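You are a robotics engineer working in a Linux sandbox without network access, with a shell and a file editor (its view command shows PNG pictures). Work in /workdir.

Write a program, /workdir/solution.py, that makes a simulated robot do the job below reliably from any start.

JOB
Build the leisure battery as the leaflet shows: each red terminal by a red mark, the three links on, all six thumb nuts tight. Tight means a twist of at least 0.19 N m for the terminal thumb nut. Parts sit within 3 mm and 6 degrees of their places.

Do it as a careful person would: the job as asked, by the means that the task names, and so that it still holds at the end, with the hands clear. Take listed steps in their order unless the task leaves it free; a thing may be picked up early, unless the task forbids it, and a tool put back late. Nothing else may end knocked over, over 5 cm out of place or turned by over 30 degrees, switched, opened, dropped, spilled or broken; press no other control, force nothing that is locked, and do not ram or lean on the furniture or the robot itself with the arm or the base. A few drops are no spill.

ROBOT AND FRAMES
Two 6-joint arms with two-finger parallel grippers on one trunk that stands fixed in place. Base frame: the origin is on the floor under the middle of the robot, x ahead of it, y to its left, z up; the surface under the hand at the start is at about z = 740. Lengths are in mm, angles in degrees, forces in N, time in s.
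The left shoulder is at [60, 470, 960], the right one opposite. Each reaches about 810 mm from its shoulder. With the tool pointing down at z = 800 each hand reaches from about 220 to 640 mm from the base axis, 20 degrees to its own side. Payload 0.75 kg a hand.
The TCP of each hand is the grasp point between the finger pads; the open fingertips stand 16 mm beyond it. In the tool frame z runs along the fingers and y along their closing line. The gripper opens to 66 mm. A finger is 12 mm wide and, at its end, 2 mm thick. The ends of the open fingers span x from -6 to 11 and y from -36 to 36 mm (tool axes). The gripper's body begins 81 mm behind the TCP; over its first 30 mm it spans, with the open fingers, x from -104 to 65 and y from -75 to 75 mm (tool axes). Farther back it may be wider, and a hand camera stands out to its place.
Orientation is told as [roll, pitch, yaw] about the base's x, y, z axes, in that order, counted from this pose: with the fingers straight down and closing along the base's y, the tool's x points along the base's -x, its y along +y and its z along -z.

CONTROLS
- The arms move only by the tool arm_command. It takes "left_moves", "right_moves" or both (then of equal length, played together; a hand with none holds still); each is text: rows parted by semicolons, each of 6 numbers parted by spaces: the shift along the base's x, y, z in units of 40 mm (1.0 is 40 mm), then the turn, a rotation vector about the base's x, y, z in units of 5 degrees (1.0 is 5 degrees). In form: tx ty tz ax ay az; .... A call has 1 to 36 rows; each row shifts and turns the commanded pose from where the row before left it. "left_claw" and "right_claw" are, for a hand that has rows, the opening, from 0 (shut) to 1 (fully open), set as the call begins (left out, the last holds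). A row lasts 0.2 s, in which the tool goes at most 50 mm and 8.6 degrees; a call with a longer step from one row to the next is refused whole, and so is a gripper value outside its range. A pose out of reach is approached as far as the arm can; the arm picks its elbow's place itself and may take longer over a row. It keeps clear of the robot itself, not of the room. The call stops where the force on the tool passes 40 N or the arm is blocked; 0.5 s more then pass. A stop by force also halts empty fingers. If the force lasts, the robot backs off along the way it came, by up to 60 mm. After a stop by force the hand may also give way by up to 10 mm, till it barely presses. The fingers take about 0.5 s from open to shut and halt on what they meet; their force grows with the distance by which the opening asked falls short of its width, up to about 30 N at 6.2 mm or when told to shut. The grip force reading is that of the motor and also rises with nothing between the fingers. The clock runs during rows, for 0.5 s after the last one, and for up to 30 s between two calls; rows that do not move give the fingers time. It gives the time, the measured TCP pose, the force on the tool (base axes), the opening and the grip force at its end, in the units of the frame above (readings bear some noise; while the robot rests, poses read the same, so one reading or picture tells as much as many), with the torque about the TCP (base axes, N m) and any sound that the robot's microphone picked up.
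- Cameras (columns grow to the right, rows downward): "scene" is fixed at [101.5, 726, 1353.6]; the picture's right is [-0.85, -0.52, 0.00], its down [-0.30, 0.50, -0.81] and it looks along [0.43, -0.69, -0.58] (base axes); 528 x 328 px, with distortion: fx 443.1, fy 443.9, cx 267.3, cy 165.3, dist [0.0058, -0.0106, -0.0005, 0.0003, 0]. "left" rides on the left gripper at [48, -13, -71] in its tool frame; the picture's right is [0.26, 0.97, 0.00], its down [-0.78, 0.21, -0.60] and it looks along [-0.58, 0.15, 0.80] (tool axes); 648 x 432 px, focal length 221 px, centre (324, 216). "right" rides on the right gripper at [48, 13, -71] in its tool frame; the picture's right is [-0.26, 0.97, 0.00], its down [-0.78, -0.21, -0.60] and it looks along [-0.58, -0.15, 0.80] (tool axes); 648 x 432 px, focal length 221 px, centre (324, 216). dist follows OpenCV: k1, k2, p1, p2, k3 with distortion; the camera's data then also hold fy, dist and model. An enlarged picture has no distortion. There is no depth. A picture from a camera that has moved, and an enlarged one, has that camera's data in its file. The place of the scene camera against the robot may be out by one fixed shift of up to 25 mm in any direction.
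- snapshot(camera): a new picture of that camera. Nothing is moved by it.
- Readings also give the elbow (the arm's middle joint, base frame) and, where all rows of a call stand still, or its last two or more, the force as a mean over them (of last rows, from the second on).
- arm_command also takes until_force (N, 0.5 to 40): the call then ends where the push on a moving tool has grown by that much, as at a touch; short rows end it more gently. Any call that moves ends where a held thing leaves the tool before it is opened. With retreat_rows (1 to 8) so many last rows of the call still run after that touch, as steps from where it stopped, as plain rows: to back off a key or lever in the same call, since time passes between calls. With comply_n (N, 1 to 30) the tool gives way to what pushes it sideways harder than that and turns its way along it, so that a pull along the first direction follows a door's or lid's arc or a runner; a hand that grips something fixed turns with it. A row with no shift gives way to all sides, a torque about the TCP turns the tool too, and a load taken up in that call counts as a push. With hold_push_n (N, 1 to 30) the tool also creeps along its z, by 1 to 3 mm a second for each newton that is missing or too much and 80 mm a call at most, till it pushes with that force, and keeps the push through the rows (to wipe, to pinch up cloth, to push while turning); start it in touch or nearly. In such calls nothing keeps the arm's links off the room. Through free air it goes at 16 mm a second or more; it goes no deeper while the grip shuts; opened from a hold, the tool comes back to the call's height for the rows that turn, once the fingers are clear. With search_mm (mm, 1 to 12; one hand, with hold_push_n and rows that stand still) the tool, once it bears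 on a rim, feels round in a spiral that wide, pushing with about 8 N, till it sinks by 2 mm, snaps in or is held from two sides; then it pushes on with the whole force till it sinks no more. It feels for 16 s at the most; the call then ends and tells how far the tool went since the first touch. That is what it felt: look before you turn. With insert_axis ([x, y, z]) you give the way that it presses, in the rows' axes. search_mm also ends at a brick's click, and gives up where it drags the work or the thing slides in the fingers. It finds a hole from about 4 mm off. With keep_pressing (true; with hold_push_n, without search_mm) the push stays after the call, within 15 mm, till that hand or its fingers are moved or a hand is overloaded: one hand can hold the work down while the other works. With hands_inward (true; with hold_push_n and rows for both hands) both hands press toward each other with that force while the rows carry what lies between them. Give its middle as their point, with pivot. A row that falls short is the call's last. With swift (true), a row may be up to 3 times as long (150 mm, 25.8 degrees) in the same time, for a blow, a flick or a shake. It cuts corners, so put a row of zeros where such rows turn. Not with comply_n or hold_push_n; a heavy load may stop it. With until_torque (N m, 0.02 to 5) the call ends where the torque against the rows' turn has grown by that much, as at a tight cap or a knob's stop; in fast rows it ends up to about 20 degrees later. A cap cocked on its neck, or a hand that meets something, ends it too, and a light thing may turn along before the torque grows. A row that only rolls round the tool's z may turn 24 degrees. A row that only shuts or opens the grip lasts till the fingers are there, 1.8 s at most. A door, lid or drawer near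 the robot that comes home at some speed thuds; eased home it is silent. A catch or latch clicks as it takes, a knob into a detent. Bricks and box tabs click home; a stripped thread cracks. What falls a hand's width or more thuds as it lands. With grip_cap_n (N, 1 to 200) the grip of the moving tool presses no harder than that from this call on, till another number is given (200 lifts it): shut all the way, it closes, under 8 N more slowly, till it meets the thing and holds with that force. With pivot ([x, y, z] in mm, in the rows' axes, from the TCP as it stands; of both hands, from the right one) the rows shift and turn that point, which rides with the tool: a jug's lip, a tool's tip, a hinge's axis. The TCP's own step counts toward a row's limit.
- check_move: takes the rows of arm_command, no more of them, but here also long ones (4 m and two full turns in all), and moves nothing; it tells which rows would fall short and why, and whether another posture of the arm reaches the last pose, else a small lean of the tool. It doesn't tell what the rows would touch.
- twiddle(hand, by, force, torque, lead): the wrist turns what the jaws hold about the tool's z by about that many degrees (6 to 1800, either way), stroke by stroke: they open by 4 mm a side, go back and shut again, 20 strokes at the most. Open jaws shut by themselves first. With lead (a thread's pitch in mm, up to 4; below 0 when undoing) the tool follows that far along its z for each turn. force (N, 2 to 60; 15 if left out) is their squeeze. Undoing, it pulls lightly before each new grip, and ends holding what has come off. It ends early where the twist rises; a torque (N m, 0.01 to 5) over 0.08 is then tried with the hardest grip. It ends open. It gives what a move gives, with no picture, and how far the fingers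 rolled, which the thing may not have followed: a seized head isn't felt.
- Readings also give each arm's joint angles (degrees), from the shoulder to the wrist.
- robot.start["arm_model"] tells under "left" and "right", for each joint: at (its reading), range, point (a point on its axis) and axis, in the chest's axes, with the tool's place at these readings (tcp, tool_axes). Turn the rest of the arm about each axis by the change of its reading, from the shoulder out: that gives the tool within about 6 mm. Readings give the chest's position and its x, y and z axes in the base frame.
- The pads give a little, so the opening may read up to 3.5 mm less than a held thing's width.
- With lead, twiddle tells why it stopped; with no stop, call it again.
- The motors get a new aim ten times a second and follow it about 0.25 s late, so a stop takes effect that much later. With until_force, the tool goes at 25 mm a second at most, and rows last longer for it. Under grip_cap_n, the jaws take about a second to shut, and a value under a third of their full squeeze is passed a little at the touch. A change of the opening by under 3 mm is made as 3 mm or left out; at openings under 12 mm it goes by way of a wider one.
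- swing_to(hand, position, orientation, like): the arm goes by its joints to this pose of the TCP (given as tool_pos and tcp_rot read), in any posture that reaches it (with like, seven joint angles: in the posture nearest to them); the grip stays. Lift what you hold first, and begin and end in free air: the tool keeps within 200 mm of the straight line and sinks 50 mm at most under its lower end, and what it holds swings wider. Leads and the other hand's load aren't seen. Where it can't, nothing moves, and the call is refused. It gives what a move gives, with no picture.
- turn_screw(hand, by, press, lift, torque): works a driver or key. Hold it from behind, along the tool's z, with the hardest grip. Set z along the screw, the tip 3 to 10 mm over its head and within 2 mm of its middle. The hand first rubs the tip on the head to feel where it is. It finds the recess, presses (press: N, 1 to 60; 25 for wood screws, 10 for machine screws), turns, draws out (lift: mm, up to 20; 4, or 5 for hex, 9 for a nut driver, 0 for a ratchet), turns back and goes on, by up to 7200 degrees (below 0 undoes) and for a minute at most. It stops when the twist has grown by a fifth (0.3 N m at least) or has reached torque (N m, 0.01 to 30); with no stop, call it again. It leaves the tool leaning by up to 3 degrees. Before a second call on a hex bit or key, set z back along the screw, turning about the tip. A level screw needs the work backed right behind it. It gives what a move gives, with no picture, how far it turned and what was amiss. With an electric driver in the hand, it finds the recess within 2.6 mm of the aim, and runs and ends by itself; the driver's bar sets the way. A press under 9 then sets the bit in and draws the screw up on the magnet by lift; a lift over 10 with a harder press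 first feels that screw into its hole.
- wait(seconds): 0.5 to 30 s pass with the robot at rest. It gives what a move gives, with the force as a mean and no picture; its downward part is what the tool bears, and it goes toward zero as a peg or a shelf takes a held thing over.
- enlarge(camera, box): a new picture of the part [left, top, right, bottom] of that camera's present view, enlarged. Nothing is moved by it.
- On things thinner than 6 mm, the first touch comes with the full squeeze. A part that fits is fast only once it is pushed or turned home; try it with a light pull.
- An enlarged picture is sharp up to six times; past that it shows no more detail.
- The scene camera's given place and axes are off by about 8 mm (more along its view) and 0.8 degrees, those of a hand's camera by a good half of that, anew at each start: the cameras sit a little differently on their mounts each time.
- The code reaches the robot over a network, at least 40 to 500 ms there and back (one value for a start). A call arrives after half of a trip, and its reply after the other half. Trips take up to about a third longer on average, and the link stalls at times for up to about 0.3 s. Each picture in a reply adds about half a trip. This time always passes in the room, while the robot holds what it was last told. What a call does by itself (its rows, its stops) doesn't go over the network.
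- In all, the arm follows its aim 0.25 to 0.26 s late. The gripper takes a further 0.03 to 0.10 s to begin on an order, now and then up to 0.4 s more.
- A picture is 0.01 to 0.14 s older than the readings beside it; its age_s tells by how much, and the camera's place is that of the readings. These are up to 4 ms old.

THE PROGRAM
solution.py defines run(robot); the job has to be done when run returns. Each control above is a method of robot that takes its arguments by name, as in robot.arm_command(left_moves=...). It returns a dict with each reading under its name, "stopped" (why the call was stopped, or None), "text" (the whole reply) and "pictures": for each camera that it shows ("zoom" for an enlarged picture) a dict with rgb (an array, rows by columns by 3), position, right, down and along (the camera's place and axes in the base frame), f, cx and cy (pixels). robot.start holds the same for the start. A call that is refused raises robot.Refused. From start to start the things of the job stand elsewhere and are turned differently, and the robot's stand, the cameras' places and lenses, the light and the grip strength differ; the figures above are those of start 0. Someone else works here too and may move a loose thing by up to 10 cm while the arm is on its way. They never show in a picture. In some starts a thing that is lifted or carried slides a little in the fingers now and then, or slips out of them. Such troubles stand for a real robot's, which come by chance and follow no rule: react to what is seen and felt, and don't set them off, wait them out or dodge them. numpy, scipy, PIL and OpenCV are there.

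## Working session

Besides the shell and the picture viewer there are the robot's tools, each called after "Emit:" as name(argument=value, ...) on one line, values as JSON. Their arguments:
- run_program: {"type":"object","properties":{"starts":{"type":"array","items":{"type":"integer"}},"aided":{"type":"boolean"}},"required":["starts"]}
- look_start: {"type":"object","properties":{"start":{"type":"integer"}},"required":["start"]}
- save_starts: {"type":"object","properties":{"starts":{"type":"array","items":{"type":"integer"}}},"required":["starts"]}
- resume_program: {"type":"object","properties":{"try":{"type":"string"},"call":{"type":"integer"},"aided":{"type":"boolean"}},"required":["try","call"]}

Start 0 reads:
t: 0.0
left_tool_pos: [322.5, 144.1, 1032.9]
left_tcp_rot: [0.7, 0.5, -0.3]
left_contact_force: [1.0, 0.1, -0.2]
left_wrist_torque: [-0.02, 0.01, -0.04]
left_finger_gap: 66.0
left_gripper_force: 0.1
left_joint angles: [51.2, 12.2, 0.0, 79.4, 0.0, 89.3, 50.9]
left_elbow: [136.1, 375.1, 1241.0]
right_tool_pos: [374.7, -183.4, 1010.2]
right_tcp_rot: [-0.7, 0.7, 0.2]
right_contact_force: [0.0, -0.6, -0.4]
right_wrist_torque: [0.04, -0.02, -0.03]
right_finger_gap: 66.0
right_gripper_force: 0.1
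right_joint angles: [42.4, 14.0, 0.0, 81.1, 0.0, 85.9, 42.1]
right_elbow: [155.9, -382.0, 1236.9]
chest position: [0.1, -0.1, 959.9]
chest axes: [[1.0, -0.0004, 0.0], [0.0004, 1.0, 0.0], [0.0, 0.0, 1.0]]
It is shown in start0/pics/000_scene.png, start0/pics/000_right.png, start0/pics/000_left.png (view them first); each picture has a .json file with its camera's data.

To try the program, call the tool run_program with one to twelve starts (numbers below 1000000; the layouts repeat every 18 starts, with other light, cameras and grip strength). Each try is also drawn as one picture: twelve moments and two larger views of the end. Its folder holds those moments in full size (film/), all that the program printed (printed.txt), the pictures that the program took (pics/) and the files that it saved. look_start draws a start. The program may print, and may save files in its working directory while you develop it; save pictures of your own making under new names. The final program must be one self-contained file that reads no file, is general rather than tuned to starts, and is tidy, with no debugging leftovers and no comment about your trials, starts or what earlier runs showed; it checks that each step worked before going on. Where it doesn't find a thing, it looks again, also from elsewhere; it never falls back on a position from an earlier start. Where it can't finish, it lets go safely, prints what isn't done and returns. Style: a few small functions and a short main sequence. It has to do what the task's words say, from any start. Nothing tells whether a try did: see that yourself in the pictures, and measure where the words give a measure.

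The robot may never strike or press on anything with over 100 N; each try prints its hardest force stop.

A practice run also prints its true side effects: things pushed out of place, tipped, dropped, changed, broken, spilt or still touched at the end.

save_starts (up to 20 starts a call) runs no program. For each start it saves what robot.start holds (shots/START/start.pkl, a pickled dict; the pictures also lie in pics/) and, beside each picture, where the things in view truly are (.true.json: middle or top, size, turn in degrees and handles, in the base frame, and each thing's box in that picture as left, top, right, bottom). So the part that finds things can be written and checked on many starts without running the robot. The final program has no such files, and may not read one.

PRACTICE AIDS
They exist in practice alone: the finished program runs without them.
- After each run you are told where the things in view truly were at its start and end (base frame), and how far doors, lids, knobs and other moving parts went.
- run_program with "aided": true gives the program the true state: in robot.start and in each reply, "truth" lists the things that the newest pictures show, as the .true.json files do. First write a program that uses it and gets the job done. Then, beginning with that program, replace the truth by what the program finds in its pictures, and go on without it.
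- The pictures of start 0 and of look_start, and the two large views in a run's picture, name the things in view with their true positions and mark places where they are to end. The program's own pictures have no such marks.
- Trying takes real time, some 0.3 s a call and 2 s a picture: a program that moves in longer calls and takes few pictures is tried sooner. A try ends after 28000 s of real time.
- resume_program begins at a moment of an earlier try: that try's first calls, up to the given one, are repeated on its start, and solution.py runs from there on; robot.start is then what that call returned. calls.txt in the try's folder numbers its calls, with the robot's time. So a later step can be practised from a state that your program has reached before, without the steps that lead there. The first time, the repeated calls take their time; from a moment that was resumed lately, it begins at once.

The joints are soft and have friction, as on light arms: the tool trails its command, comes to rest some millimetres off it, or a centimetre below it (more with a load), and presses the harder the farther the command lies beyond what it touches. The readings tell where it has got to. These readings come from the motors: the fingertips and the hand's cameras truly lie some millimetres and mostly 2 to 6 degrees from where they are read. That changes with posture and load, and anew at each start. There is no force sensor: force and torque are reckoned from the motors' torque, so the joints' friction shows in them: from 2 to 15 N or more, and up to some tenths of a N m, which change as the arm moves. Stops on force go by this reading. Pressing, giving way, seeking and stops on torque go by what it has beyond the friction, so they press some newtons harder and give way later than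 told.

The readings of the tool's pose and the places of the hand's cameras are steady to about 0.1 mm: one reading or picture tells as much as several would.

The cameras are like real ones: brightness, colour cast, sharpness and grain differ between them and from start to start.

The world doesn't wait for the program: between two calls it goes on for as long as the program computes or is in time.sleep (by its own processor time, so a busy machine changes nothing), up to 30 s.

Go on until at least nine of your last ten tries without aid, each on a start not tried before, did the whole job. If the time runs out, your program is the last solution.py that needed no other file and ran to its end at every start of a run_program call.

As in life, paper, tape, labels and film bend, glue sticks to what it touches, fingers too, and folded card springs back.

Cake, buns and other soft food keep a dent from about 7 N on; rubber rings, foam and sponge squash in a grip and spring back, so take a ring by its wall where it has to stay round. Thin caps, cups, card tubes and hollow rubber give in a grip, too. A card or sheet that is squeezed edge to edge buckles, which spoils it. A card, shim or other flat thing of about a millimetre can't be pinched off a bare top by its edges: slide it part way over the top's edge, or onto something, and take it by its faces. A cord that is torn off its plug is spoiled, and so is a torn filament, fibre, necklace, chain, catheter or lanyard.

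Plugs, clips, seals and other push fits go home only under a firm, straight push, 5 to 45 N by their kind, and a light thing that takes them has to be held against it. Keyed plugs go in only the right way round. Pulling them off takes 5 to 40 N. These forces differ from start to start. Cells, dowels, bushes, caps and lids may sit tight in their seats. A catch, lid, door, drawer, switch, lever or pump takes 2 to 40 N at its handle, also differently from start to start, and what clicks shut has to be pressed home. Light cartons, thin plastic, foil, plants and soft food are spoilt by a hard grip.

```bash
cd /workdir; ls -laR . | head -60; cat start0/pics/*.json; nproc; free -g; python3 -c "import cv2, numpy, scipy; print(cv2.__version__, numpy.__version__, scipy.__version__)"
```

```text
.:
total 16
drwxr-xr-x  4 agent agent 4096 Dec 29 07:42 .
drwxr-xr-x 22 root  root  4096 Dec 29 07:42 ..
drwxr-xr-x  2 agent agent 4096 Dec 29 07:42 pics
drwxr-xr-x  3 agent agent 4096 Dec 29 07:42 start0

./pics:
total 8
drwxr-xr-x 2 agent agent 4096 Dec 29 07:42 .
drwxr-xr-x 4 agent agent 4096 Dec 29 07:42 ..

./start0:
total 12
drwxr-xr-x 3 agent agent 4096 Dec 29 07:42 .
drwxr-xr-x 4 agent agent 4096 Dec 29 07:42 ..
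drwxr-xr-x 2 agent agent 4096 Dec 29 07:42 pics

./start0/pics:
total 1172
drwxr-xr-x 2 agent agent   4096 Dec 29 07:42 .
drwxr-xr-x 3 agent agent   4096 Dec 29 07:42 ..
-rw-r--r-- 1 agent agent    195 Jan  1  1970 000_left.json
-rw-r--r-- 1 agent agent 439235 Jan  1  1970 000_left.png
-rw-r--r-- 1 agent agent    198 Jan  1  1970 000_right.json
-rw-r--r-- 1 agent agent 434709 Jan  1  1970 000_right.png
-rw-r--r-- 1 agent agent    274 Jan  1  1970 000_scene.json
-rw-r--r-- 1 agent agent 295606 Jan  1  1970 000_scene.png
{"position": [276.1, 130.7, 1104.2], "right": [-0.2525, 0.9675, 0.0148], "down": [0.7811, 0.1948, 0.5932], "along": [0.5711, 0.1614, -0.805], "f": 220.8, "cx": 324.0, "cy": 216.0, "age_s": 0.038}{"position": [328.4, -168.9, 1081.0], "right": [0.2512, 0.9678, -0.0137], "down": [0.7834, -0.195, 0.5902], "along": [0.5685, -0.1591, -0.8072], "f": 220.8, "cx": 324.0, "cy": 216.0, "age_s": 0.035}{"position": [101.5, 726.0, 1353.6], "right": [-0.852, -0.5236, 0.0], "down": [-0.3045, 0.4956, -0.8134], "along": [0.4259, -0.693, -0.5816], "f": 443.1, "cx": 267.3, "cy": 165.3, "fy": 443.9, "dist": [0.0058, -0.0106, -0.0005, 0.0003, 0], "model": "radial", "age_s": 0.036}2
               total        used        free      shared  buff/cache   available
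Mem:               3           0           3           0           0           3
Swap:              0           0           0
4.12.0 2.3.5 1.16.1
```

View /workdir/start0/pics/000_scene.png

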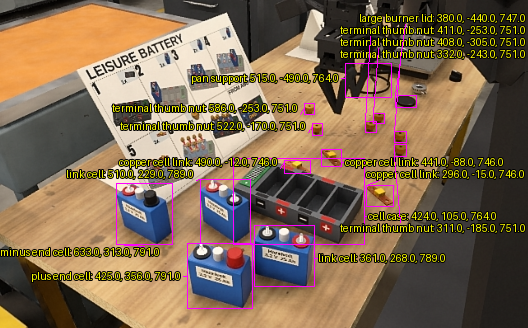

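View /workdir/start0/pics/000_right.png

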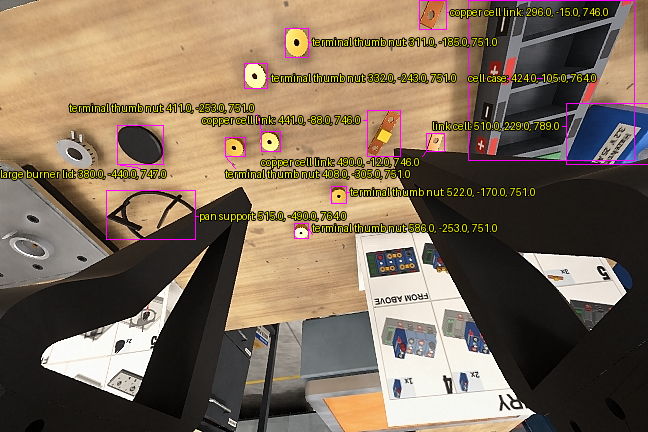

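View /workdir/start0/pics/000_left.png

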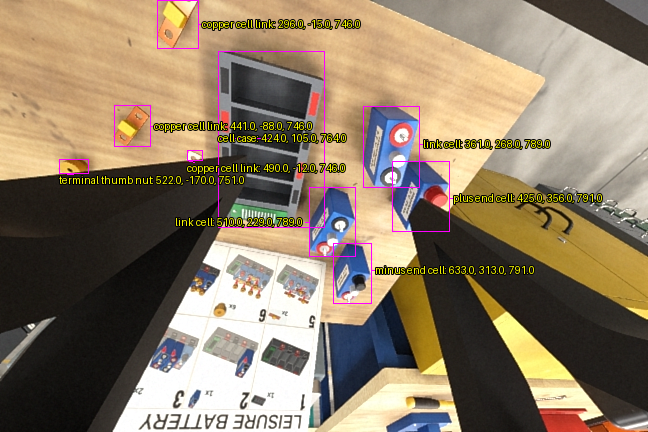

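Emit:
save_starts(starts=[0,1,2,3,4,5,6,7,8,9,10,11,12,13,14,15,16,17])

```text
shots/0: start.pkl, pics/000_scene.true.json, pics/000_right.true.json, pics/000_left.true.json
shots/1: start.pkl, pics/000_scene.true.json, pics/000_right.true.json, pics/000_left.true.json
shots/2: start.pkl, pics/000_scene.true.json, pics/000_right.true.json, pics/000_left.true.json
shots/3: start.pkl, pics/000_scene.true.json, pics/000_right.true.json, pics/000_left.true.json
shots/4: start.pkl, pics/000_scene.true.json, pics/000_right.true.json, pics/000_left.true.json
shots/5: start.pkl, pics/000_scene.true.json, pics/000_right.true.json, pics/000_left.true.json
shots/6: start.pkl, pics/000_scene.true.json, pics/000_right.true.json, pics/000_left.true.json
shots/7: start.pkl, pics/000_scene.true.json, pics/000_right.true.json, pics/000_left.true.json
shots/8: start.pkl, pics/000_scene.true.json, pics/000_right.true.json, pics/000_left.true.json
shots/9: start.pkl, pics/000_scene.true.json, pics/000_right.true.json, pics/000_left.true.json
shots/10: start.pkl, pics/000_scene.true.json, pics/000_right.true.json, pics/000_left.true.json
shots/11: start.pkl, pics/000_scene.true.json, pics/000_right.true.json, pics/000_left.true.json
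shots/12: start.pkl, pics/000_scene.true.json, pics/000_right.true.json, pics/000_left.true.json
shots/13: start.pkl, pics/000_scene.true.json, pics/000_right.true.json, pics/000_left.true.json
shots/14: start.pkl, pics/000_scene.true.json, pics/000_right.true.json, pics/000_left.true.json
shots/15: start.pkl, pics/000_scene.true.json, pics/000_right.true.json, pics/000_left.true.json
shots/16: start.pkl, pics/000_scene.true.json, pics/000_right.true.json, pics/000_left.true.json
shots/17: start.pkl, pics/000_scene.true.json, pics/000_right.true.json, pics/000_left.true.json
```

```bash
cd /workdir; ls -R shots/0; cat shots/0/pics/000_scene.true.json; echo; python3 -c "
import pickle
s=pickle.load(open('shots/0/start.pkl','rb'))
for k,v in s.items():
    if k=='pictures':
        for c,p in v.items(): print(c,{a:(b if a!='rgb' else b.shape) for a,b in p.items()})
    else: print(k,':',v)
"
```

```text
shots/0:
pics
start.pkl

shots/0/pics:
000_left.json
000_left.png
000_left.true.json
000_right.json
000_right.png
000_right.true.json
000_scene.json
000_scene.png
000_scene.true.json
{"time_s": 0.0, "things": [{"name": "cell case", "centre": [424.0, 105.0, 764.0], "size": [228.0, 118.0, 49.0], "yaw": 2.0, "tilt": 0, "foot_top_z": [740.0, 789.0], "box": [233, 158, 364, 244]}, {"name": "minus end cell", "centre": [633.0, 313.0, 791.0], "size": [40.0, 90.0, 102.0], "yaw": -92.0, "tilt": 0, "foot_top_z": [740.0, 842.0], "box": [116, 183, 172, 244]}, {"name": "link cell", "centre": [510.0, 229.0, 789.0], "size": [40.0, 90.0, 98.0], "yaw": -100.0, "tilt": 0, "foot_top_z": [740.0, 838.0], "box": [200, 179, 250, 243]}, {"name": "link cell", "centre": [361.0, 268.0, 789.0], "size": [40.0, 90.0, 98.0], "yaw": 104.0, "tilt": 0, "foot_top_z": [740.0, 838.0], "box": [254, 225, 314, 286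]}, {"name": "plus end cell", "centre": [425.0, 356.0, 791.0], "size": [40.0, 90.0, 102.0], "yaw": 103.0, "tilt": 0, "foot_top_z": [740.0, 842.0], "box": [187, 243, 252, 308]}, {"name": "copper cell link", "centre": [296.0, -15.0, 746.0], "size": [66.0, 18.0, 13.0], "yaw": 151.0, "tilt": 0, "foot_top_z": [740.0, 753.0], "box": [366, 185, 393, 206]}, {"name": "copper cell link", "centre": [490.0, -12.0, 746.0], "size": [66.0, 18.0, 13.0], "yaw": 165.0, "tilt": 0, "foot_top_z": [740.0, 753.0], "box": [284, 160, 310, 173]}, {"name": "copper cell link", "centre": [441.0, -88.0, 746.0], "size": [66.0, 18.0, 13.0], "yaw": -35.0, "tilt": 0, "foot_top_z": [740.0, 753.0], "box": [321, 149, 341, 166]}, {"name": "terminal thumb nut", "centre": [332.0, -243.0, 751.0], "size": [25.0, 25.0, 22.0], "yaw": 55.0, "tilt": 0, "foot_top_z": [740.0, 762.0], "box": [394, 131, 406, 142]}, {"name": "terminal thumb nut", "centre": [311.0, -185.0, 751.0], "size": [25.0, 25.0, 22.0], "yaw": -89.0, "tilt": 0, "foot_top_z": [740.0, 762.0], "box": [394, 144, 406, 156]}, {"name": "terminal thumb nut", "centre": [408.0, -305.0, 751.0], "size": [25.0, 25.0, 22.0], "yaw": -25.0, "tilt": 0, "foot_top_z": [740.0, 762.0], "box": [373, 113, 384, 123]}, {"name": "terminal thumb nut", "centre": [522.0, -170.0, 751.0], "size": [25.0, 25.0, 22.0], "yaw": -161.0, "tilt": 0, "foot_top_z": [740.0, 762.0], "box": [312, 123, 322, 135]}, {"name": "terminal thumb nut", "centre": [586.0, -253.0, 751.0], "size": [25.0, 25.0, 22.0], "yaw": 169.0, "tilt": 0, "foot_top_z": [740.0, 762.0], "box": [304, 103, 314, 114]}, {"name": "terminal thumb nut", "centre": [411.0, -253.0, 751.0], "size": [25.0, 25.0, 22.0], "yaw": 124.0, "tilt": 0, "foot_top_z": [740.0, 762.0], "box": [365, 121, 376, 132]}, {"name": "large burner lid", "centre":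 [380.0, -440.0, 747.0], "size": [56.0, 56.0, 14.0], "yaw": -90.0, "tilt": 0, "foot_top_z": [740.0, 754.0], "box": [395, 95, 416, 107]}, {"name": "pan support", "centre": [515.0, -490.0, 764.0], "size": [136.0, 136.0, 49.0], "yaw": -95.0, "tilt": 0, "foot_top_z": [740.0, 789.0], "box": [345, 63, 391, 97]}]}
stopped : None
text : t: 0.0
left_tool_pos: [322.5, 144.1, 1032.9]
left_tcp_rot: [0.7, 0.5, -0.3]
left_contact_force: [1.0, 0.1, -0.2]
left_wrist_torque: [-0.02, 0.01, -0.04]
left_finger_gap: 66.0
left_gripper_force: 0.1
left_joint angles: [51.2, 12.2, 0.0, 79.4, 0.0, 89.3, 50.9]
left_elbow: [136.1, 375.1, 1241.0]
right_tool_pos: [374.7, -183.4, 1010.2]
right_tcp_rot: [-0.7, 0.7, 0.2]
right_contact_force: [0.0, -0.6, -0.4]
right_wrist_torque: [0.04, -0.02, -0.03]
right_finger_gap: 66.0
right_gripper_force: 0.1
right_joint angles: [42.4, 14.0, 0.0, 81.1, 0.0, 85.9, 42.1]
right_elbow: [155.9, -382.0, 1236.9]
chest position: [0.1, -0.1, 959.9]
chest axes: [[1.0, -0.0004, 0.0], [0.0004, 1.0, 0.0], [0.0, 0.0, 1.0]]
t : 0.0
left_tool_pos : [322.5, 144.1, 1032.9]
left_tcp_rot : [0.7, 0.5, -0.3]
left_contact_force : [1.0, 0.1, -0.2]
left_wrist_torque : [-0.02, 0.01, -0.04]
left_finger_gap : 66.0
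left_gripper_force : 0.1
left_joint angles : [51.2, 12.2, 0.0, 79.4, 0.0, 89.3, 50.9]
left_elbow : [136.1, 375.1, 1241.0]
right_tool_pos : [374.7, -183.4, 1010.2]
right_tcp_rot : [-0.7, 0.7, 0.2]
right_contact_force : [0.0, -0.6, -0.4]
right_wrist_torque : [0.04, -0.02, -0.03]
right_finger_gap : 66.0
right_gripper_force : 0.1
right_joint angles : [42.4, 14.0, 0.0, 81.1, 0.0, 85.9, 42.1]
right_elbow : [155.9, -382.0, 1236.9]
chest position : [0.1, -0.1, 959.9]
chest axes : [[1.0, -0.0004, 0.0], [0.0004, 1.0, 0.0], [0.0, 0.0, 1.0]]
scene {'position': array([ 101.5,  726. , 1353.6]), 'right': array([-0.852 , -0.5236,  0.    ]), 'down': array([-0.3045,  0.4956, -0.8134]), 'along': array([ 0.4259, -0.693 , -0.5816]), 'f': 443.1, 'cx': 267.3, 'cy': 165.3, 'fy': 443.9, 'dist': array([ 0.0058, -0.0106, -0.0005,  0.0003,  0.    ]), 'model': 'radial', 'age_s': 0.036, 'rgb': (328, 528, 3)}
right {'position': array([ 328.4, -168.9, 1081. ]), 'right': array([ 0.2512,  0.9678, -0.0137]), 'down': array([ 0.7834, -0.195 ,  0.5902]), 'along': array([ 0.5685, -0.1591, -0.8072]), 'f': 220.8, 'cx': 324.0, 'cy': 216.0, 'age_s': 0.035, 'rgb': (432, 648, 3)}
left {'position': array([ 276.1,  130.7, 1104.2]), 'right': array([-0.2525,  0.9675,  0.0148]), 'down': array([0.7811, 0.1948, 0.5932]), 'along': array([ 0.5711,  0.1614, -0.805 ]), 'f': 220.8, 'cx': 324.0, 'cy': 216.0, 'age_s': 0.038, 'rgb': (432, 648, 3)}
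arm_model : {'left': {'at': [51.15, 12.18, 0.0, 79.39, -0.03, 89.3, 50.86], 'range': [[-175.0, 175.0], [-104.0, 70.0], [0.0, 0.0], [2.0, 178.0], [-175.0, 175.0], [-105.0, 126.0], [-175.0, 175.0]], 'point': [[60.0, 470.0, -48.0], [60.0, 470.0, 0.0], [60.0, 470.0, 0.0], [136.2, 375.4, 280.7], [261.6, 219.7, 275.2], [324.3, 141.8, 272.5], [323.4, 143.1, 167.7]], 'axis': [[0.0, 0.0, -1.0], [0.7788, 0.6272, 0.0], [0.0, 0.0, 0.0], [0.7788, 0.6272, 0.0], [-0.627, 0.7785, 0.0274], [0.7788, 0.6272, 0.0005], [0.0091, -0.0121, 0.9999]], 'slides': [False, False, False, False, False, False, False], 'tcp': [322.6, 144.2, 72.8], 'tool_axes': [[-1.0, 0.0042, 0.0084], [0.0043, 0.9999, 0.0121], [-0.0083, 0.0121, -0.9999]]}, 'right': {'at': [42.37, 14.0, 0.0, 81.12, -0.04, 85.88, 42.08], 'range': [[-175.0, 175.0], [-104.0, 70.0], [0.0, 0.0], [2.0, 178.0], [-175.0, 175.0], [-105.0, 126.0], [-175.0, 175.0]], 'point': [[60.0, -470.0, -48.0], [60.0, -470.0, 0.0], [60.0, -470.0, 0.0], [156.3, -382.2, 276.7], [303.5, -247.9, 258.8], [377.0, -180.8, 249.9], [375.8, -182.1, 145.2]], 'axis': [[0.0, 0.0, 1.0], [-0.6739, 0.7388, 0.0], [0.0, 0.0, 0.0], [-0.6739, 0.7388, 0.0], [0.7358, 0.6713, -0.0892], [-0.674, 0.7387, -0.0007], [-0.0124, -0.0123, -0.9998]], 'slides': [False, False, False, False, False, False, False], 'tcp': [374.7, -183.2, 50.2], 'tool_axes': [[-0.9999, -0.0043, 0.0116], [-0.0044, 0.9999, -0.0122], [-0.0116, -0.0123, -0.9999]]}}
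```

```bash
cd /workdir; mkdir -p tmp; python3 -c "
import pickle, cv2, numpy as np
for g in range(3):
    ims=[]
    for i in range(g*6,g*6+6):
        s=pickle.load(open(f'shots/{i}/start.pkl','rb'))
        im=s['pictures']['scene']['rgb'][:,:,::-1].copy()
        im=cv2.resize(im,(792,492),interpolation=cv2.INTER_CUBIC)
        cv2.putText(im,str(i),(5,25),0,1,(0,255,255),2)
        ims.append(im)
    cv2.imwrite(f'tmp/scenes{g}.png',np.vstack([np.hstack(ims[k:k+2]) for k in (0,2,4)]))
"
python3 -c "
import json,pickle
for i in range(18):
    s=pickle.load(open(f'shots/{i}/start.pkl','rb'))
    print('START',i,s['pictures']['scene']['position'],s['pictures']['scene']['rgb'].shape,s['pictures']['left']['f'],s['left_tool_pos'],s['right_tool_pos'],s['chest position'],s['arm_model']['left']['point'][1])
    seen={}
    for c in ('scene','left','right'):
        for t in json.load(open(f'shots/{i}/pics/000_{c}.true.json'))['things']:
            seen.setdefault((t['name'],tuple(t['centre']),t['yaw']),[]).append(c[0])
    for k,v in sorted(seen.items()): print('   ',k,''.join(v))
"
```

```text
START 0 [ 101.5  726.  1353.6] (328, 528, 3) 220.8 [322.5, 144.1, 1032.9] [374.7, -183.4, 1010.2] [0.1, -0.1, 959.9] [60.0, 470.0, 0.0]
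    ('cell case', (424.0, 105.0, 764.0), 2.0) slr
    ('copper cell link', (296.0, -15.0, 746.0), 151.0) slr
    ('copper cell link', (441.0, -88.0, 746.0), -35.0) slr
    ('copper cell link', (490.0, -12.0, 746.0), 165.0) slr
    ('large burner lid', (380.0, -440.0, 747.0), -90.0) slr
    ('link cell', (361.0, 268.0, 789.0), 104.0) slr
    ('link cell', (510.0, 229.0, 789.0), -100.0) slr
    ('minus end cell', (633.0, 313.0, 791.0), -92.0) slr
    ('pan support', (515.0, -490.0, 764.0), -95.0) slr
    ('plus end cell', (425.0, 356.0, 791.0), 103.0) slr
    ('terminal thumb nut', (311.0, -185.0, 751.0), -89.0) slr
    ('terminal thumb nut', (332.0, -243.0, 751.0), 55.0) slr
    ('terminal thumb nut', (408.0, -305.0, 751.0), -25.0) slr
    ('terminal thumb nut', (411.0, -253.0, 751.0), 124.0) slr
    ('terminal thumb nut', (522.0, -170.0, 751.0), -161.0) slr
    ('terminal thumb nut', (586.0, -253.0, 751.0), 169.0) slr
START 1 [ 147.2 -609.3 1426.5] (328, 528, 3) 220.8 [324.3, 138.2, 1004.5] [263.3, -119.0, 1070.3] [-0.0, 0.0, 959.9] [60.0, 470.0, 0.0]
    ('cell case', (483.0, 200.0, 764.0), 71.0) slr
    ('copper cell link', (337.0, 41.0, 746.0), -146.0) slr
    ('copper cell link', (392.0, -104.0, 746.0), -72.0) slr
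    ('copper cell link', (549.0, -47.0, 746.0), 139.0) slr
    ('large burner lid', (380.0, -390.0, 747.0), -90.0) slr
    ('link cell', (338.0, 251.0, 789.0), -25.0) slr
    ('link cell', (431.0, 7.0, 789.0), -148.0) slr
    ('minus end cell', (338.0, 416.0, 791.0), -29.0) slr
    ('plus end cell', (546.0, 444.0, 791.0), -83.0) slr
    ('terminal thumb nut', (319.0, -234.0, 751.0), -77.0) slr
    ('terminal thumb nut', (406.0, -292.0, 751.0), -116.0) slr
    ('terminal thumb nut', (414.0, -180.0, 751.0), -72.0) slr
    ('terminal thumb nut', (488.0, -275.0, 751.0), 150.0) slr
    ('terminal thumb nut', (590.0, -132.0, 751.0), -158.0) slr
    ('terminal thumb nut', (616.0, -179.0, 751.0), -77.0) slr
START 2 [  70.9   56.2 1743.2] (328, 528, 3) 220.8 [286.7, 27.2, 1052.8] [347.5, -312.4, 1015.8] [-0.1, -0.1, 960.0] [60.0, 470.0, 0.0]
    ('cell case', (426.0, -2.0, 764.0), -90.0) slr
    ('copper cell link', (306.0, -222.0, 746.0), -138.0) slr
    ('copper cell link', (444.0, -203.0, 746.0), 150.0) slr
    ('copper cell link', (519.0, -192.0, 746.0), 56.0) slr
    ('large burner lid', (330.0, -490.0, 747.0), -90.0) slr
    ('link cell', (273.0, 38.0, 789.0), 143.0) slr
    ('link cell', (288.0, 178.0, 789.0), 163.0) slr
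    ('minus end cell', (509.0, 176.0, 791.0), -32.0) slr
    ('pan support', (465.0, -540.0, 764.0), -95.0) slr
    ('plus end cell', (483.0, 302.0, 791.0), 156.0) slr
    ('terminal thumb nut', (271.0, -391.0, 751.0), 85.0) slr
    ('terminal thumb nut', (373.0, -287.0, 751.0), -157.0) slr
    ('terminal thumb nut', (437.0, -424.0, 751.0), -141.0) slr
    ('terminal thumb nut', (440.0, -325.0, 751.0), -158.0) slr
    ('terminal thumb nut', (494.0, -338.0, 751.0), 117.0) slr
    ('terminal thumb nut', (610.0, -171.0, 751.0), -25.0) slr
START 3 [-224.4 -326.6 1426.9] (328, 528, 3) 220.8 [364.3, 267.1, 1075.2] [349.3, -44.2, 963.7] [-0.2, 0.1, 959.9] [60.0, 470.0, 0.0]
    ('cell case', (446.0, 179.0, 764.0), -104.0) slr
    ('copper cell link', (317.0, 8.0, 746.0), -6.0) slr
    ('copper cell link', (388.0, -45.0, 746.0), -92.0) slr
    ('copper cell link', (495.0, 8.0, 746.0), 162.0) slr
    ('large burner lid', (330.0, -290.0, 747.0), -90.0) slr
    ('link cell', (240.0, 325.0, 789.0), -180.0) slr
    ('link cell', (394.0, 456.0, 789.0), -115.0) slr
    ('minus end cell', (266.0, 216.0, 791.0), 9.0) slr
    ('pan support', (465.0, -340.0, 764.0), -95.0) slr
    ('plus end cell', (479.0, 351.0, 791.0), -85.0) slr
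    ('terminal thumb nut', (272.0, -111.0, 751.0), 47.0) slr
    ('terminal thumb nut', (293.0, -40.0, 751.0), 46.0) slr
    ('terminal thumb nut', (386.0, -194.0, 751.0), 77.0) slr
    ('terminal thumb nut', (431.0, -91.0, 751.0), 22.0) slr
    ('terminal thumb nut', (506.0, -111.0, 751.0), -11.0) slr
    ('terminal thumb nut', (563.0, 4.0, 751.0), -59.0) slr
START 4 [ -22.1 -737.5 1765.9] (328, 528, 3) 220.8 [317.5, 155.5, 1035.4] [310.0, -168.6, 1078.2] [0.1, -0.1, 960.1] [60.0, 470.0, 0.0]
    ('cell case', (429.0, 86.0, 764.0), -110.0) slr
    ('copper cell link', (253.0, -87.0, 746.0), -165.0) slr
    ('copper cell link', (406.0, -136.0, 746.0), -74.0) slr
    ('copper cell link', (469.0, -113.0, 746.0), -106.0) slr
    ('large burner lid', (330.0, -390.0, 747.0), -90.0) slr
    ('link cell', (258.0, 37.0, 789.0), 114.0) slr
    ('link cell', (308.0, 295.0, 789.0), 160.0) slr
    ('minus end cell', (350.0, 428.0, 791.0), -45.0) slr
    ('pan support', (465.0, -440.0, 764.0), -95.0) slr
    ('plus end cell', (511.0, 351.0, 791.0), 67.0) slr
    ('terminal thumb nut', (263.0, -326.0, 751.0), 103.0) slr
    ('terminal thumb nut', (342.0, -78.0, 751.0), 75.0) slr
    ('terminal thumb nut', (351.0, -270.0, 751.0), -120.0) slr
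    ('terminal thumb nut', (388.0, -210.0, 751.0), -66.0) slr
    ('terminal thumb nut', (432.0, -273.0, 751.0), -113.0) slr
    ('terminal thumb nut', (524.0, -137.0, 751.0), 23.0) slr
START 5 [  19.8  907.8 1344.5] (328, 528, 3) 220.8 [415.8, 280.4, 1026.1] [277.2, -78.3, 1053.9] [-0.0, 0.0, 960.0] [60.0, 470.0, 0.0]
    ('cell case', (500.0, 233.0, 764.0), -78.0) slr
    ('copper cell link', (349.0, 178.0, 746.0), -52.0) slr
    ('copper cell link', (479.0, 47.0, 746.0), -95.0) slr
    ('copper cell link', (545.0, 8.0, 746.0), -105.0) slr
    ('large burner lid', (380.0, -240.0, 747.0), -90.0) slr
    ('link cell', (341.0, 284.0, 789.0), -36.0) slr
    ('link cell', (342.0, 462.0, 789.0), -118.0) slr
    ('minus end cell', (430.0, 565.0, 791.0), -95.0) slr
    ('plus end cell', (603.0, 540.0, 791.0), -11.0) slr
    ('small burner crown', (366.0, -327.0, 750.0), -130.0) slr
    ('terminal thumb nut', (267.0, -125.0, 751.0), -123.0) slr
    ('terminal thumb nut', (333.0, -85.0, 751.0), -7.0) slr
    ('terminal thumb nut', (363.0, 5.0, 751.0), -109.0) slr
    ('terminal thumb nut', (415.0, -13.0, 751.0), -55.0) slr
    ('terminal thumb nut', (488.0, -23.0, 751.0), 12.0) slr
    ('terminal thumb nut', (525.0, -141.0, 751.0), 28.0) slr
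START 6 [-1.600e+00 -4.553e+02  1.633e+03] (328, 528, 3) 220.8 [271.4, 98.4, 1072.3] [395.5, -470.3, 1035.2] [-0.1, -0.0, 959.9] [60.0, 470.0, 0.0]
    ('cell case', (343.0, 98.0, 764.0), 168.0) slr
    ('copper cell link', (293.0, -137.0, 746.0), -39.0) slr
    ('copper cell link', (350.0, -29.0, 746.0), 175.0) slr
    ('copper cell link', (491.0, -142.0, 746.0), -101.0) slr
    ('large burner lid', (280.0, -440.0, 747.0), -90.0) slr
    ('link cell', (225.0, -29.0, 789.0), -101.0) slr
    ('link cell', (350.0, 260.0, 789.0), 14.0) slr
    ('minus end cell', (229.0, 356.0, 791.0), 16.0) slr
    ('pan support', (415.0, -490.0, 764.0), -95.0) slr
    ('plus end cell', (381.0, 376.0, 791.0), 154.0) slr
    ('terminal thumb nut', (246.0, -312.0, 751.0), 123.0) slr
    ('terminal thumb nut', (299.0, -328.0, 751.0), 126.0) slr
    ('terminal thumb nut', (324.0, -242.0, 751.0), 11.0) slr
    ('terminal thumb nut', (386.0, -304.0, 751.0), -17.0) slr
    ('terminal thumb nut', (421.0, -240.0, 751.0), -53.0) slr
    ('terminal thumb nut', (526.0, -273.0, 751.0), 126.0) slr
START 7 [ 177.9 -716.7 1361.4] (328, 528, 3) 220.8 [272.6, 94.4, 1071.5] [311.4, -166.9, 1095.0] [0.1, 0.0, 960.0] [60.0, 470.0, 0.0]
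    ('cell case', (491.0, 62.0, 764.0), 99.0) slr
    ('copper cell link', (368.0, -152.0, 746.0), 86.0) slr
    ('copper cell link', (421.0, -116.0, 746.0), 100.0) slr
    ('copper cell link', (528.0, -148.0, 746.0), -87.0) slr
    ('large burner lid', (380.0, -440.0, 747.0), -90.0) slr
    ('link cell', (286.0, 247.0, 789.0), -146.0) slr
    ('link cell', (297.0, 10.0, 789.0), -162.0) slr
    ('minus end cell', (390.0, 352.0, 791.0), -22.0) slr
    ('plus end cell', (534.0, 344.0, 791.0), 166.0) slr
    ('terminal thumb nut', (317.0, -185.0, 751.0), -33.0) slr
    ('terminal thumb nut', (419.0, -291.0, 751.0), 128.0) slr
    ('terminal thumb nut', (453.0, -353.0, 751.0), 43.0) slr
    ('terminal thumb nut', (470.0, -233.0, 751.0), 162.0) slr
    ('terminal thumb nut', (520.0, -218.0, 751.0), -63.0) slr
    ('terminal thumb nut', (596.0, -241.0, 751.0), -106.0) slr
START 8 [ -45.6 1034.2 1502.6] (328, 528, 3) 220.8 [351.2, 20.5, 1004.3] [372.5, -284.2, 1025.5] [-0.0, 0.0, 959.9] [60.0, 470.0, 0.0]
    ('cell case', (421.0, 32.0, 764.0), -79.0) slr
    ('copper cell link', (278.0, -149.0, 746.0), 53.0) slr
    ('copper cell link', (378.0, -179.0, 746.0), -153.0) slr
    ('copper cell link', (491.0, -159.0, 746.0), 123.0) slr
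    ('large burner lid', (330.0, -440.0, 747.0), -90.0) slr
    ('link cell', (255.0, -54.0, 789.0), 86.0) slr
    ('link cell', (524.0, 222.0, 789.0), -175.0) slr
    ('minus end cell', (293.0, 351.0, 791.0), -154.0) slr
    ('pan support', (465.0, -490.0, 764.0), -95.0) slr
    ('plus end cell', (508.0, 327.0, 791.0), -98.0) slr
    ('small burner crown', (316.0, -527.0, 750.0), -130.0) slr
    ('terminal thumb nut', (312.0, -306.0, 751.0), -153.0) slr
    ('terminal thumb nut', (386.0, -279.0, 751.0), -154.0) slr
    ('terminal thumb nut', (462.0, -323.0, 751.0), -149.0) slr
    ('terminal thumb nut', (579.0, -226.0, 751.0), -85.0) slr
    ('terminal thumb nut', (659.0, -235.0, 751.0), -159.0) slr
START 9 [ 256.2  812.6 1348.1] (328, 528, 3) 220.8 [276.1, 84.3, 1074.2] [360.3, -210.7, 1030.5] [0.0, 0.0, 960.0] [60.0, 470.0, 0.0]
    ('cell case', (506.0, 64.0, 764.0), -79.0) slr
    ('copper cell link', (381.0, -211.0, 746.0), 145.0) slr
    ('copper cell link', (464.0, -137.0, 746.0), -80.0) slr
    ('copper cell link', (569.0, -142.0, 746.0), -66.0) slr
    ('large burner lid', (380.0, -440.0, 747.0), -90.0) slr
    ('link cell', (358.0, 161.0, 789.0), -5.0) slr
    ('link cell', (528.0, 318.0, 789.0), 43.0) slr
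    ('minus end cell', (312.0, 266.0, 791.0), -62.0) slr
    ('pan support', (515.0, -490.0, 764.0), -95.0) slr
    ('plus end cell', (410.0, 394.0, 791.0), 14.0) slr
    ('terminal thumb nut', (303.0, -229.0, 751.0), -18.0) slr
    ('terminal thumb nut', (360.0, -362.0, 751.0), 105.0) slr
    ('terminal thumb nut', (373.0, -103.0, 751.0), 28.0) slr
    ('terminal thumb nut', (442.0, -358.0, 751.0), -67.0) slr
    ('terminal thumb nut', (589.0, -213.0, 751.0), 35.0) slr
    ('terminal thumb nut', (621.0, -319.0, 751.0), -6.0) slr
START 10 [-185.7  679.7 1953.8] (328, 528, 3) 220.8 [397.7, 124.0, 965.6] [302.0, -183.7, 1094.0] [-0.1, 0.1, 960.0] [60.0, 470.0, 0.0]
    ('battery leaflet', (700.0, 56.0, 873.0), -87.0) slr
    ('cell case', (482.0, 90.0, 764.0), -93.0) slr
    ('copper cell link', (317.0, -89.0, 746.0), -172.0) slr
    ('copper cell link', (385.0, -104.0, 746.0), -76.0) slr
    ('copper cell link', (549.0, -131.0, 746.0), -74.0) slr
    ('large burner lid', (330.0, -390.0, 747.0), -90.0) slr
    ('link cell', (263.0, 201.0, 789.0), 6.0) slr
    ('link cell', (280.0, 50.0, 789.0), 18.0) slr
    ('minus end cell', (343.0, 429.0, 791.0), 163.0) slr
    ('plus end cell', (378.0, 282.0, 791.0), 104.0) slr
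    ('terminal thumb nut', (230.0, -164.0, 751.0), -91.0) slr
    ('terminal thumb nut', (310.0, -319.0, 751.0), 6.0) slr
    ('terminal thumb nut', (342.0, -264.0, 751.0), 121.0) slr
    ('terminal thumb nut', (425.0, -175.0, 751.0), -99.0) slr
    ('terminal thumb nut', (462.0, -109.0, 751.0), -79.0) slr
    ('terminal thumb nut', (599.0, -312.0, 751.0), -92.0) slr
START 11 [ -16.9 -809.1 1401.3] (328, 528, 3) 220.8 [286.7, 33.8, 1047.8] [395.4, -470.8, 1035.3] [0.0, 0.2, 960.0] [60.0, 470.0, 0.0]
    ('cell case', (387.0, -23.0, 764.0), -84.0) slr
    ('copper cell link', (258.0, -89.0, 746.0), 55.0) slr
    ('copper cell link', (363.0, -220.0, 746.0), -79.0) slr
    ('copper cell link', (455.0, -188.0, 746.0), 41.0) slr
    ('large burner lid', (280.0, -490.0, 747.0), -90.0) slr
    ('link cell', (198.0, -75.0, 789.0), 0.0) slr
    ('link cell', (535.0, 261.0, 789.0), 111.0) slr
    ('minus end cell', (330.0, 251.0, 791.0), 14.0) slr
    ('pan support', (415.0, -540.0, 764.0), -95.0) slr
    ('plus end cell', (528.0, 357.0, 791.0), 103.0) slr
    ('terminal thumb nut', (207.0, -298.0, 751.0), -9.0) slr
    ('terminal thumb nut', (277.0, -274.0, 751.0), 136.0) slr
    ('terminal thumb nut', (312.0, -222.0, 751.0), 150.0) slr
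    ('terminal thumb nut', (321.0, -422.0, 751.0), 171.0) slr
    ('terminal thumb nut', (327.0, -322.0, 751.0), 10.0) slr
    ('terminal thumb nut', (496.0, -343.0, 751.0), -142.0) slr
START 12 [ 272.   677.  1420.2] (328, 528, 3) 220.8 [346.9, 60.5, 964.1] [339.3, -244.1, 1093.3] [-0.1, -0.2, 959.8] [60.0, 470.0, 0.0]
    ('battery leaflet', (744.0, 57.0, 873.0), -91.0) slr
    ('cell case', (495.0, -35.0, 764.0), -88.0) slr
    ('copper cell link', (341.0, -132.0, 746.0), 56.0) slr
    ('copper cell link', (542.0, -219.0, 746.0), 84.0) slr
    ('copper cell link', (606.0, -128.0, 746.0), 109.0) slr
    ('large burner lid', (380.0, -490.0, 747.0), -90.0) slr
    ('link cell', (327.0, 289.0, 789.0), 90.0) slr
    ('link cell', (537.0, 205.0, 789.0), 78.0) slr
    ('minus end cell', (565.0, 327.0, 791.0), -59.0) slr
    ('plus end cell', (340.0, 106.0, 791.0), -143.0) slr
    ('terminal thumb nut', (272.0, -239.0, 751.0), -80.0) slr
    ('terminal thumb nut', (390.0, -288.0, 751.0), -42.0) slr
    ('terminal thumb nut', (420.0, -191.0, 751.0), -106.0) slr
    ('terminal thumb nut', (439.0, -271.0, 751.0), 111.0) slr
    ('terminal thumb nut', (471.0, -369.0, 751.0), 59.0) slr
    ('terminal thumb nut', (652.0, -254.0, 751.0), 134.0) slr
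START 13 [  -17.9 -1007.8  1528.1] (328, 528, 3) 220.8 [343.6, 73.9, 1014.2] [384.6, -254.5, 1009.0] [-0.0, 0.1, 959.9] [60.0, 470.0, 0.0]
    ('cell case', (517.0, 28.0, 764.0), -103.0) slr
    ('copper cell link', (279.0, -83.0, 746.0), -8.0) slr
    ('copper cell link', (419.0, -165.0, 746.0), -89.0) slr
    ('copper cell link', (571.0, -201.0, 746.0), -31.0) slr
    ('large burner lid', (380.0, -440.0, 747.0), -90.0) slr
    ('link cell', (316.0, 105.0, 789.0), -67.0) slr
    ('link cell', (431.0, 233.0, 789.0), -35.0) slr
    ('minus end cell', (270.0, 338.0, 791.0), 3.0) slr
    ('pan support', (515.0, -490.0, 764.0), -95.0) slr
    ('plus end cell', (602.0, 331.0, 791.0), 59.0) slr
    ('terminal thumb nut', (287.0, -186.0, 751.0), 46.0) slr
    ('terminal thumb nut', (380.0, -282.0, 751.0), 28.0) slr
    ('terminal thumb nut', (399.0, -334.0, 751.0), -109.0) slr
    ('terminal thumb nut', (421.0, -230.0, 751.0), -115.0) slr
    ('terminal thumb nut', (452.0, -314.0, 751.0), -101.0) slr
    ('terminal thumb nut', (499.0, -285.0, 751.0), 25.0) slr
START 14 [ 234.1  902.  1379.2] (328, 528, 3) 220.8 [371.0, 190.9, 1032.7] [398.7, -120.0, 965.0] [0.1, -0.1, 960.2] [60.0, 470.0, 0.0]
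    ('cell case', (380.0, 122.0, 764.0), 4.0) slr
    ('copper cell link', (312.0, 3.0, 746.0), -104.0) slr
    ('copper cell link', (410.0, 0.0, 746.0), -89.0) slr
    ('copper cell link', (509.0, -8.0, 746.0), -145.0) slr
    ('large burner lid', (330.0, -290.0, 747.0), -90.0) slr
    ('link cell', (337.0, 304.0, 789.0), 175.0) slr
    ('link cell', (363.0, 472.0, 789.0), -61.0) slr
    ('minus end cell', (355.0, 566.0, 791.0), -87.0) slr
    ('pan support', (465.0, -340.0, 764.0), -95.0) slr
    ('plus end cell', (493.0, 266.0, 791.0), -152.0) slr
    ('terminal thumb nut', (298.0, -84.0, 751.0), 30.0) slr
    ('terminal thumb nut', (340.0, -200.0, 751.0), 2.0) slr
    ('terminal thumb nut', (357.0, -139.0, 751.0), 21.0) slr
    ('terminal thumb nut', (396.0, -66.0, 751.0), -128.0) slr
    ('terminal thumb nut', (487.0, -83.0, 751.0), 155.0) slr
    ('terminal thumb nut', (549.0, -115.0, 751.0), 18.0) slr
START 15 [-203.8 -308.1 1425.1] (328, 528, 3) 220.8 [262.7, 121.6, 1089.3] [380.6, -169.6, 991.3] [-0.2, -0.1, 960.1] [60.0, 470.0, 0.0]
    ('cell case', (426.0, 100.0, 764.0), 92.0) slr
    ('copper cell link', (436.0, -87.0, 746.0), 141.0) slr
    ('copper cell link', (507.0, -150.0, 746.0), -96.0) slr
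    ('copper cell link', (548.0, -55.0, 746.0), -26.0) slr
    ('large burner lid', (430.0, -390.0, 747.0), -90.0) slr
    ('link cell', (361.0, 296.0, 789.0), 19.0) slr
    ('link cell', (627.0, 428.0, 789.0), 119.0) slr
    ('minus end cell', (488.0, 404.0, 791.0), -111.0) slr
    ('plus end cell', (593.0, 141.0, 791.0), 42.0) slr
    ('small burner crown', (416.0, -477.0, 750.0), -130.0) slr
    ('terminal thumb nut', (386.0, -290.0, 751.0), 6.0) slr
    ('terminal thumb nut', (411.0, -241.0, 751.0), 98.0) slr
    ('terminal thumb nut', (411.0, -172.0, 751.0), -7.0) slr
    ('terminal thumb nut', (504.0, -220.0, 751.0), 61.0) slr
    ('terminal thumb nut', (590.0, -287.0, 751.0), -146.0) slr
    ('terminal thumb nut', (649.0, -179.0, 751.0), -146.0) slr
START 16 [ 263.3 -791.2 1336.8] (328, 528, 3) 220.8 [349.2, 39.7, 963.6] [333.2, -252.2, 1050.3] [-0.0, -0.0, 959.9] [60.0, 470.0, 0.0]
    ('battery leaflet', (715.0, -40.0, 873.0), -87.0) slr
    ('cell case', (410.0, -32.0, 764.0), -90.0) slr
    ('copper cell link', (299.0, -130.0, 746.0), -101.0) slr
    ('copper cell link', (407.0, -201.0, 746.0), 84.0) slr
    ('copper cell link', (465.0, -222.0, 746.0), 78.0) slr
    ('large burner lid', (330.0, -490.0, 747.0), -90.0) slr
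    ('link cell', (254.0, 287.0, 789.0), -120.0) slr
    ('link cell', (488.0, 200.0, 789.0), -170.0) slr
    ('minus end cell', (258.0, 13.0, 791.0), 4.0) slr
    ('plus end cell', (381.0, 255.0, 791.0), 72.0) slr
    ('terminal thumb nut', (331.0, -226.0, 751.0), 160.0) slr
    ('terminal thumb nut', (356.0, -285.0, 751.0), 19.0) slr
    ('terminal thumb nut', (415.0, -279.0, 751.0), -52.0) slr
    ('terminal thumb nut', (442.0, -382.0, 751.0), -105.0) slr
    ('terminal thumb nut', (490.0, -304.0, 751.0), -136.0) slr
    ('terminal thumb nut', (609.0, -315.0, 751.0), 149.0) slr
START 17 [  99.9  314.7 1735.9] (328, 528, 3) 220.8 [426.1, 325.0, 1039.7] [275.1, -85.4, 1065.5] [0.0, -0.1, 960.0] [60.0, 470.0, 0.0]
    ('battery leaflet', (652.0, 108.0, 873.0), -90.0) slr
    ('cell case', (345.0, 160.0, 764.0), -176.0) slr
    ('copper cell link', (232.0, 20.0, 746.0), 78.0) slr
    ('copper cell link', (316.0, 51.0, 746.0), 167.0) slr
    ('copper cell link', (450.0, 38.0, 746.0), -75.0) slr
    ('large burner lid', (330.0, -340.0, 747.0), -90.0) slr
    ('link cell', (325.0, 293.0, 789.0), 150.0) slr
    ('link cell', (488.0, 302.0, 789.0), -37.0) slr
    ('minus end cell', (390.0, 469.0, 791.0), -139.0) slr
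    ('plus end cell', (522.0, 464.0, 791.0), 0.0) slr
    ('terminal thumb nut', (223.0, -65.0, 751.0), -41.0) slr
    ('terminal thumb nut', (328.0, -54.0, 751.0), -96.0) slr
    ('terminal thumb nut', (348.0, -122.0, 751.0), -161.0) slr
    ('terminal thumb nut', (413.0, -38.0, 751.0), -167.0) slr
    ('terminal thumb nut', (422.0, -191.0, 751.0), -57.0) slr
    ('terminal thumb nut', (511.0, -124.0, 751.0), -163.0) slr
```

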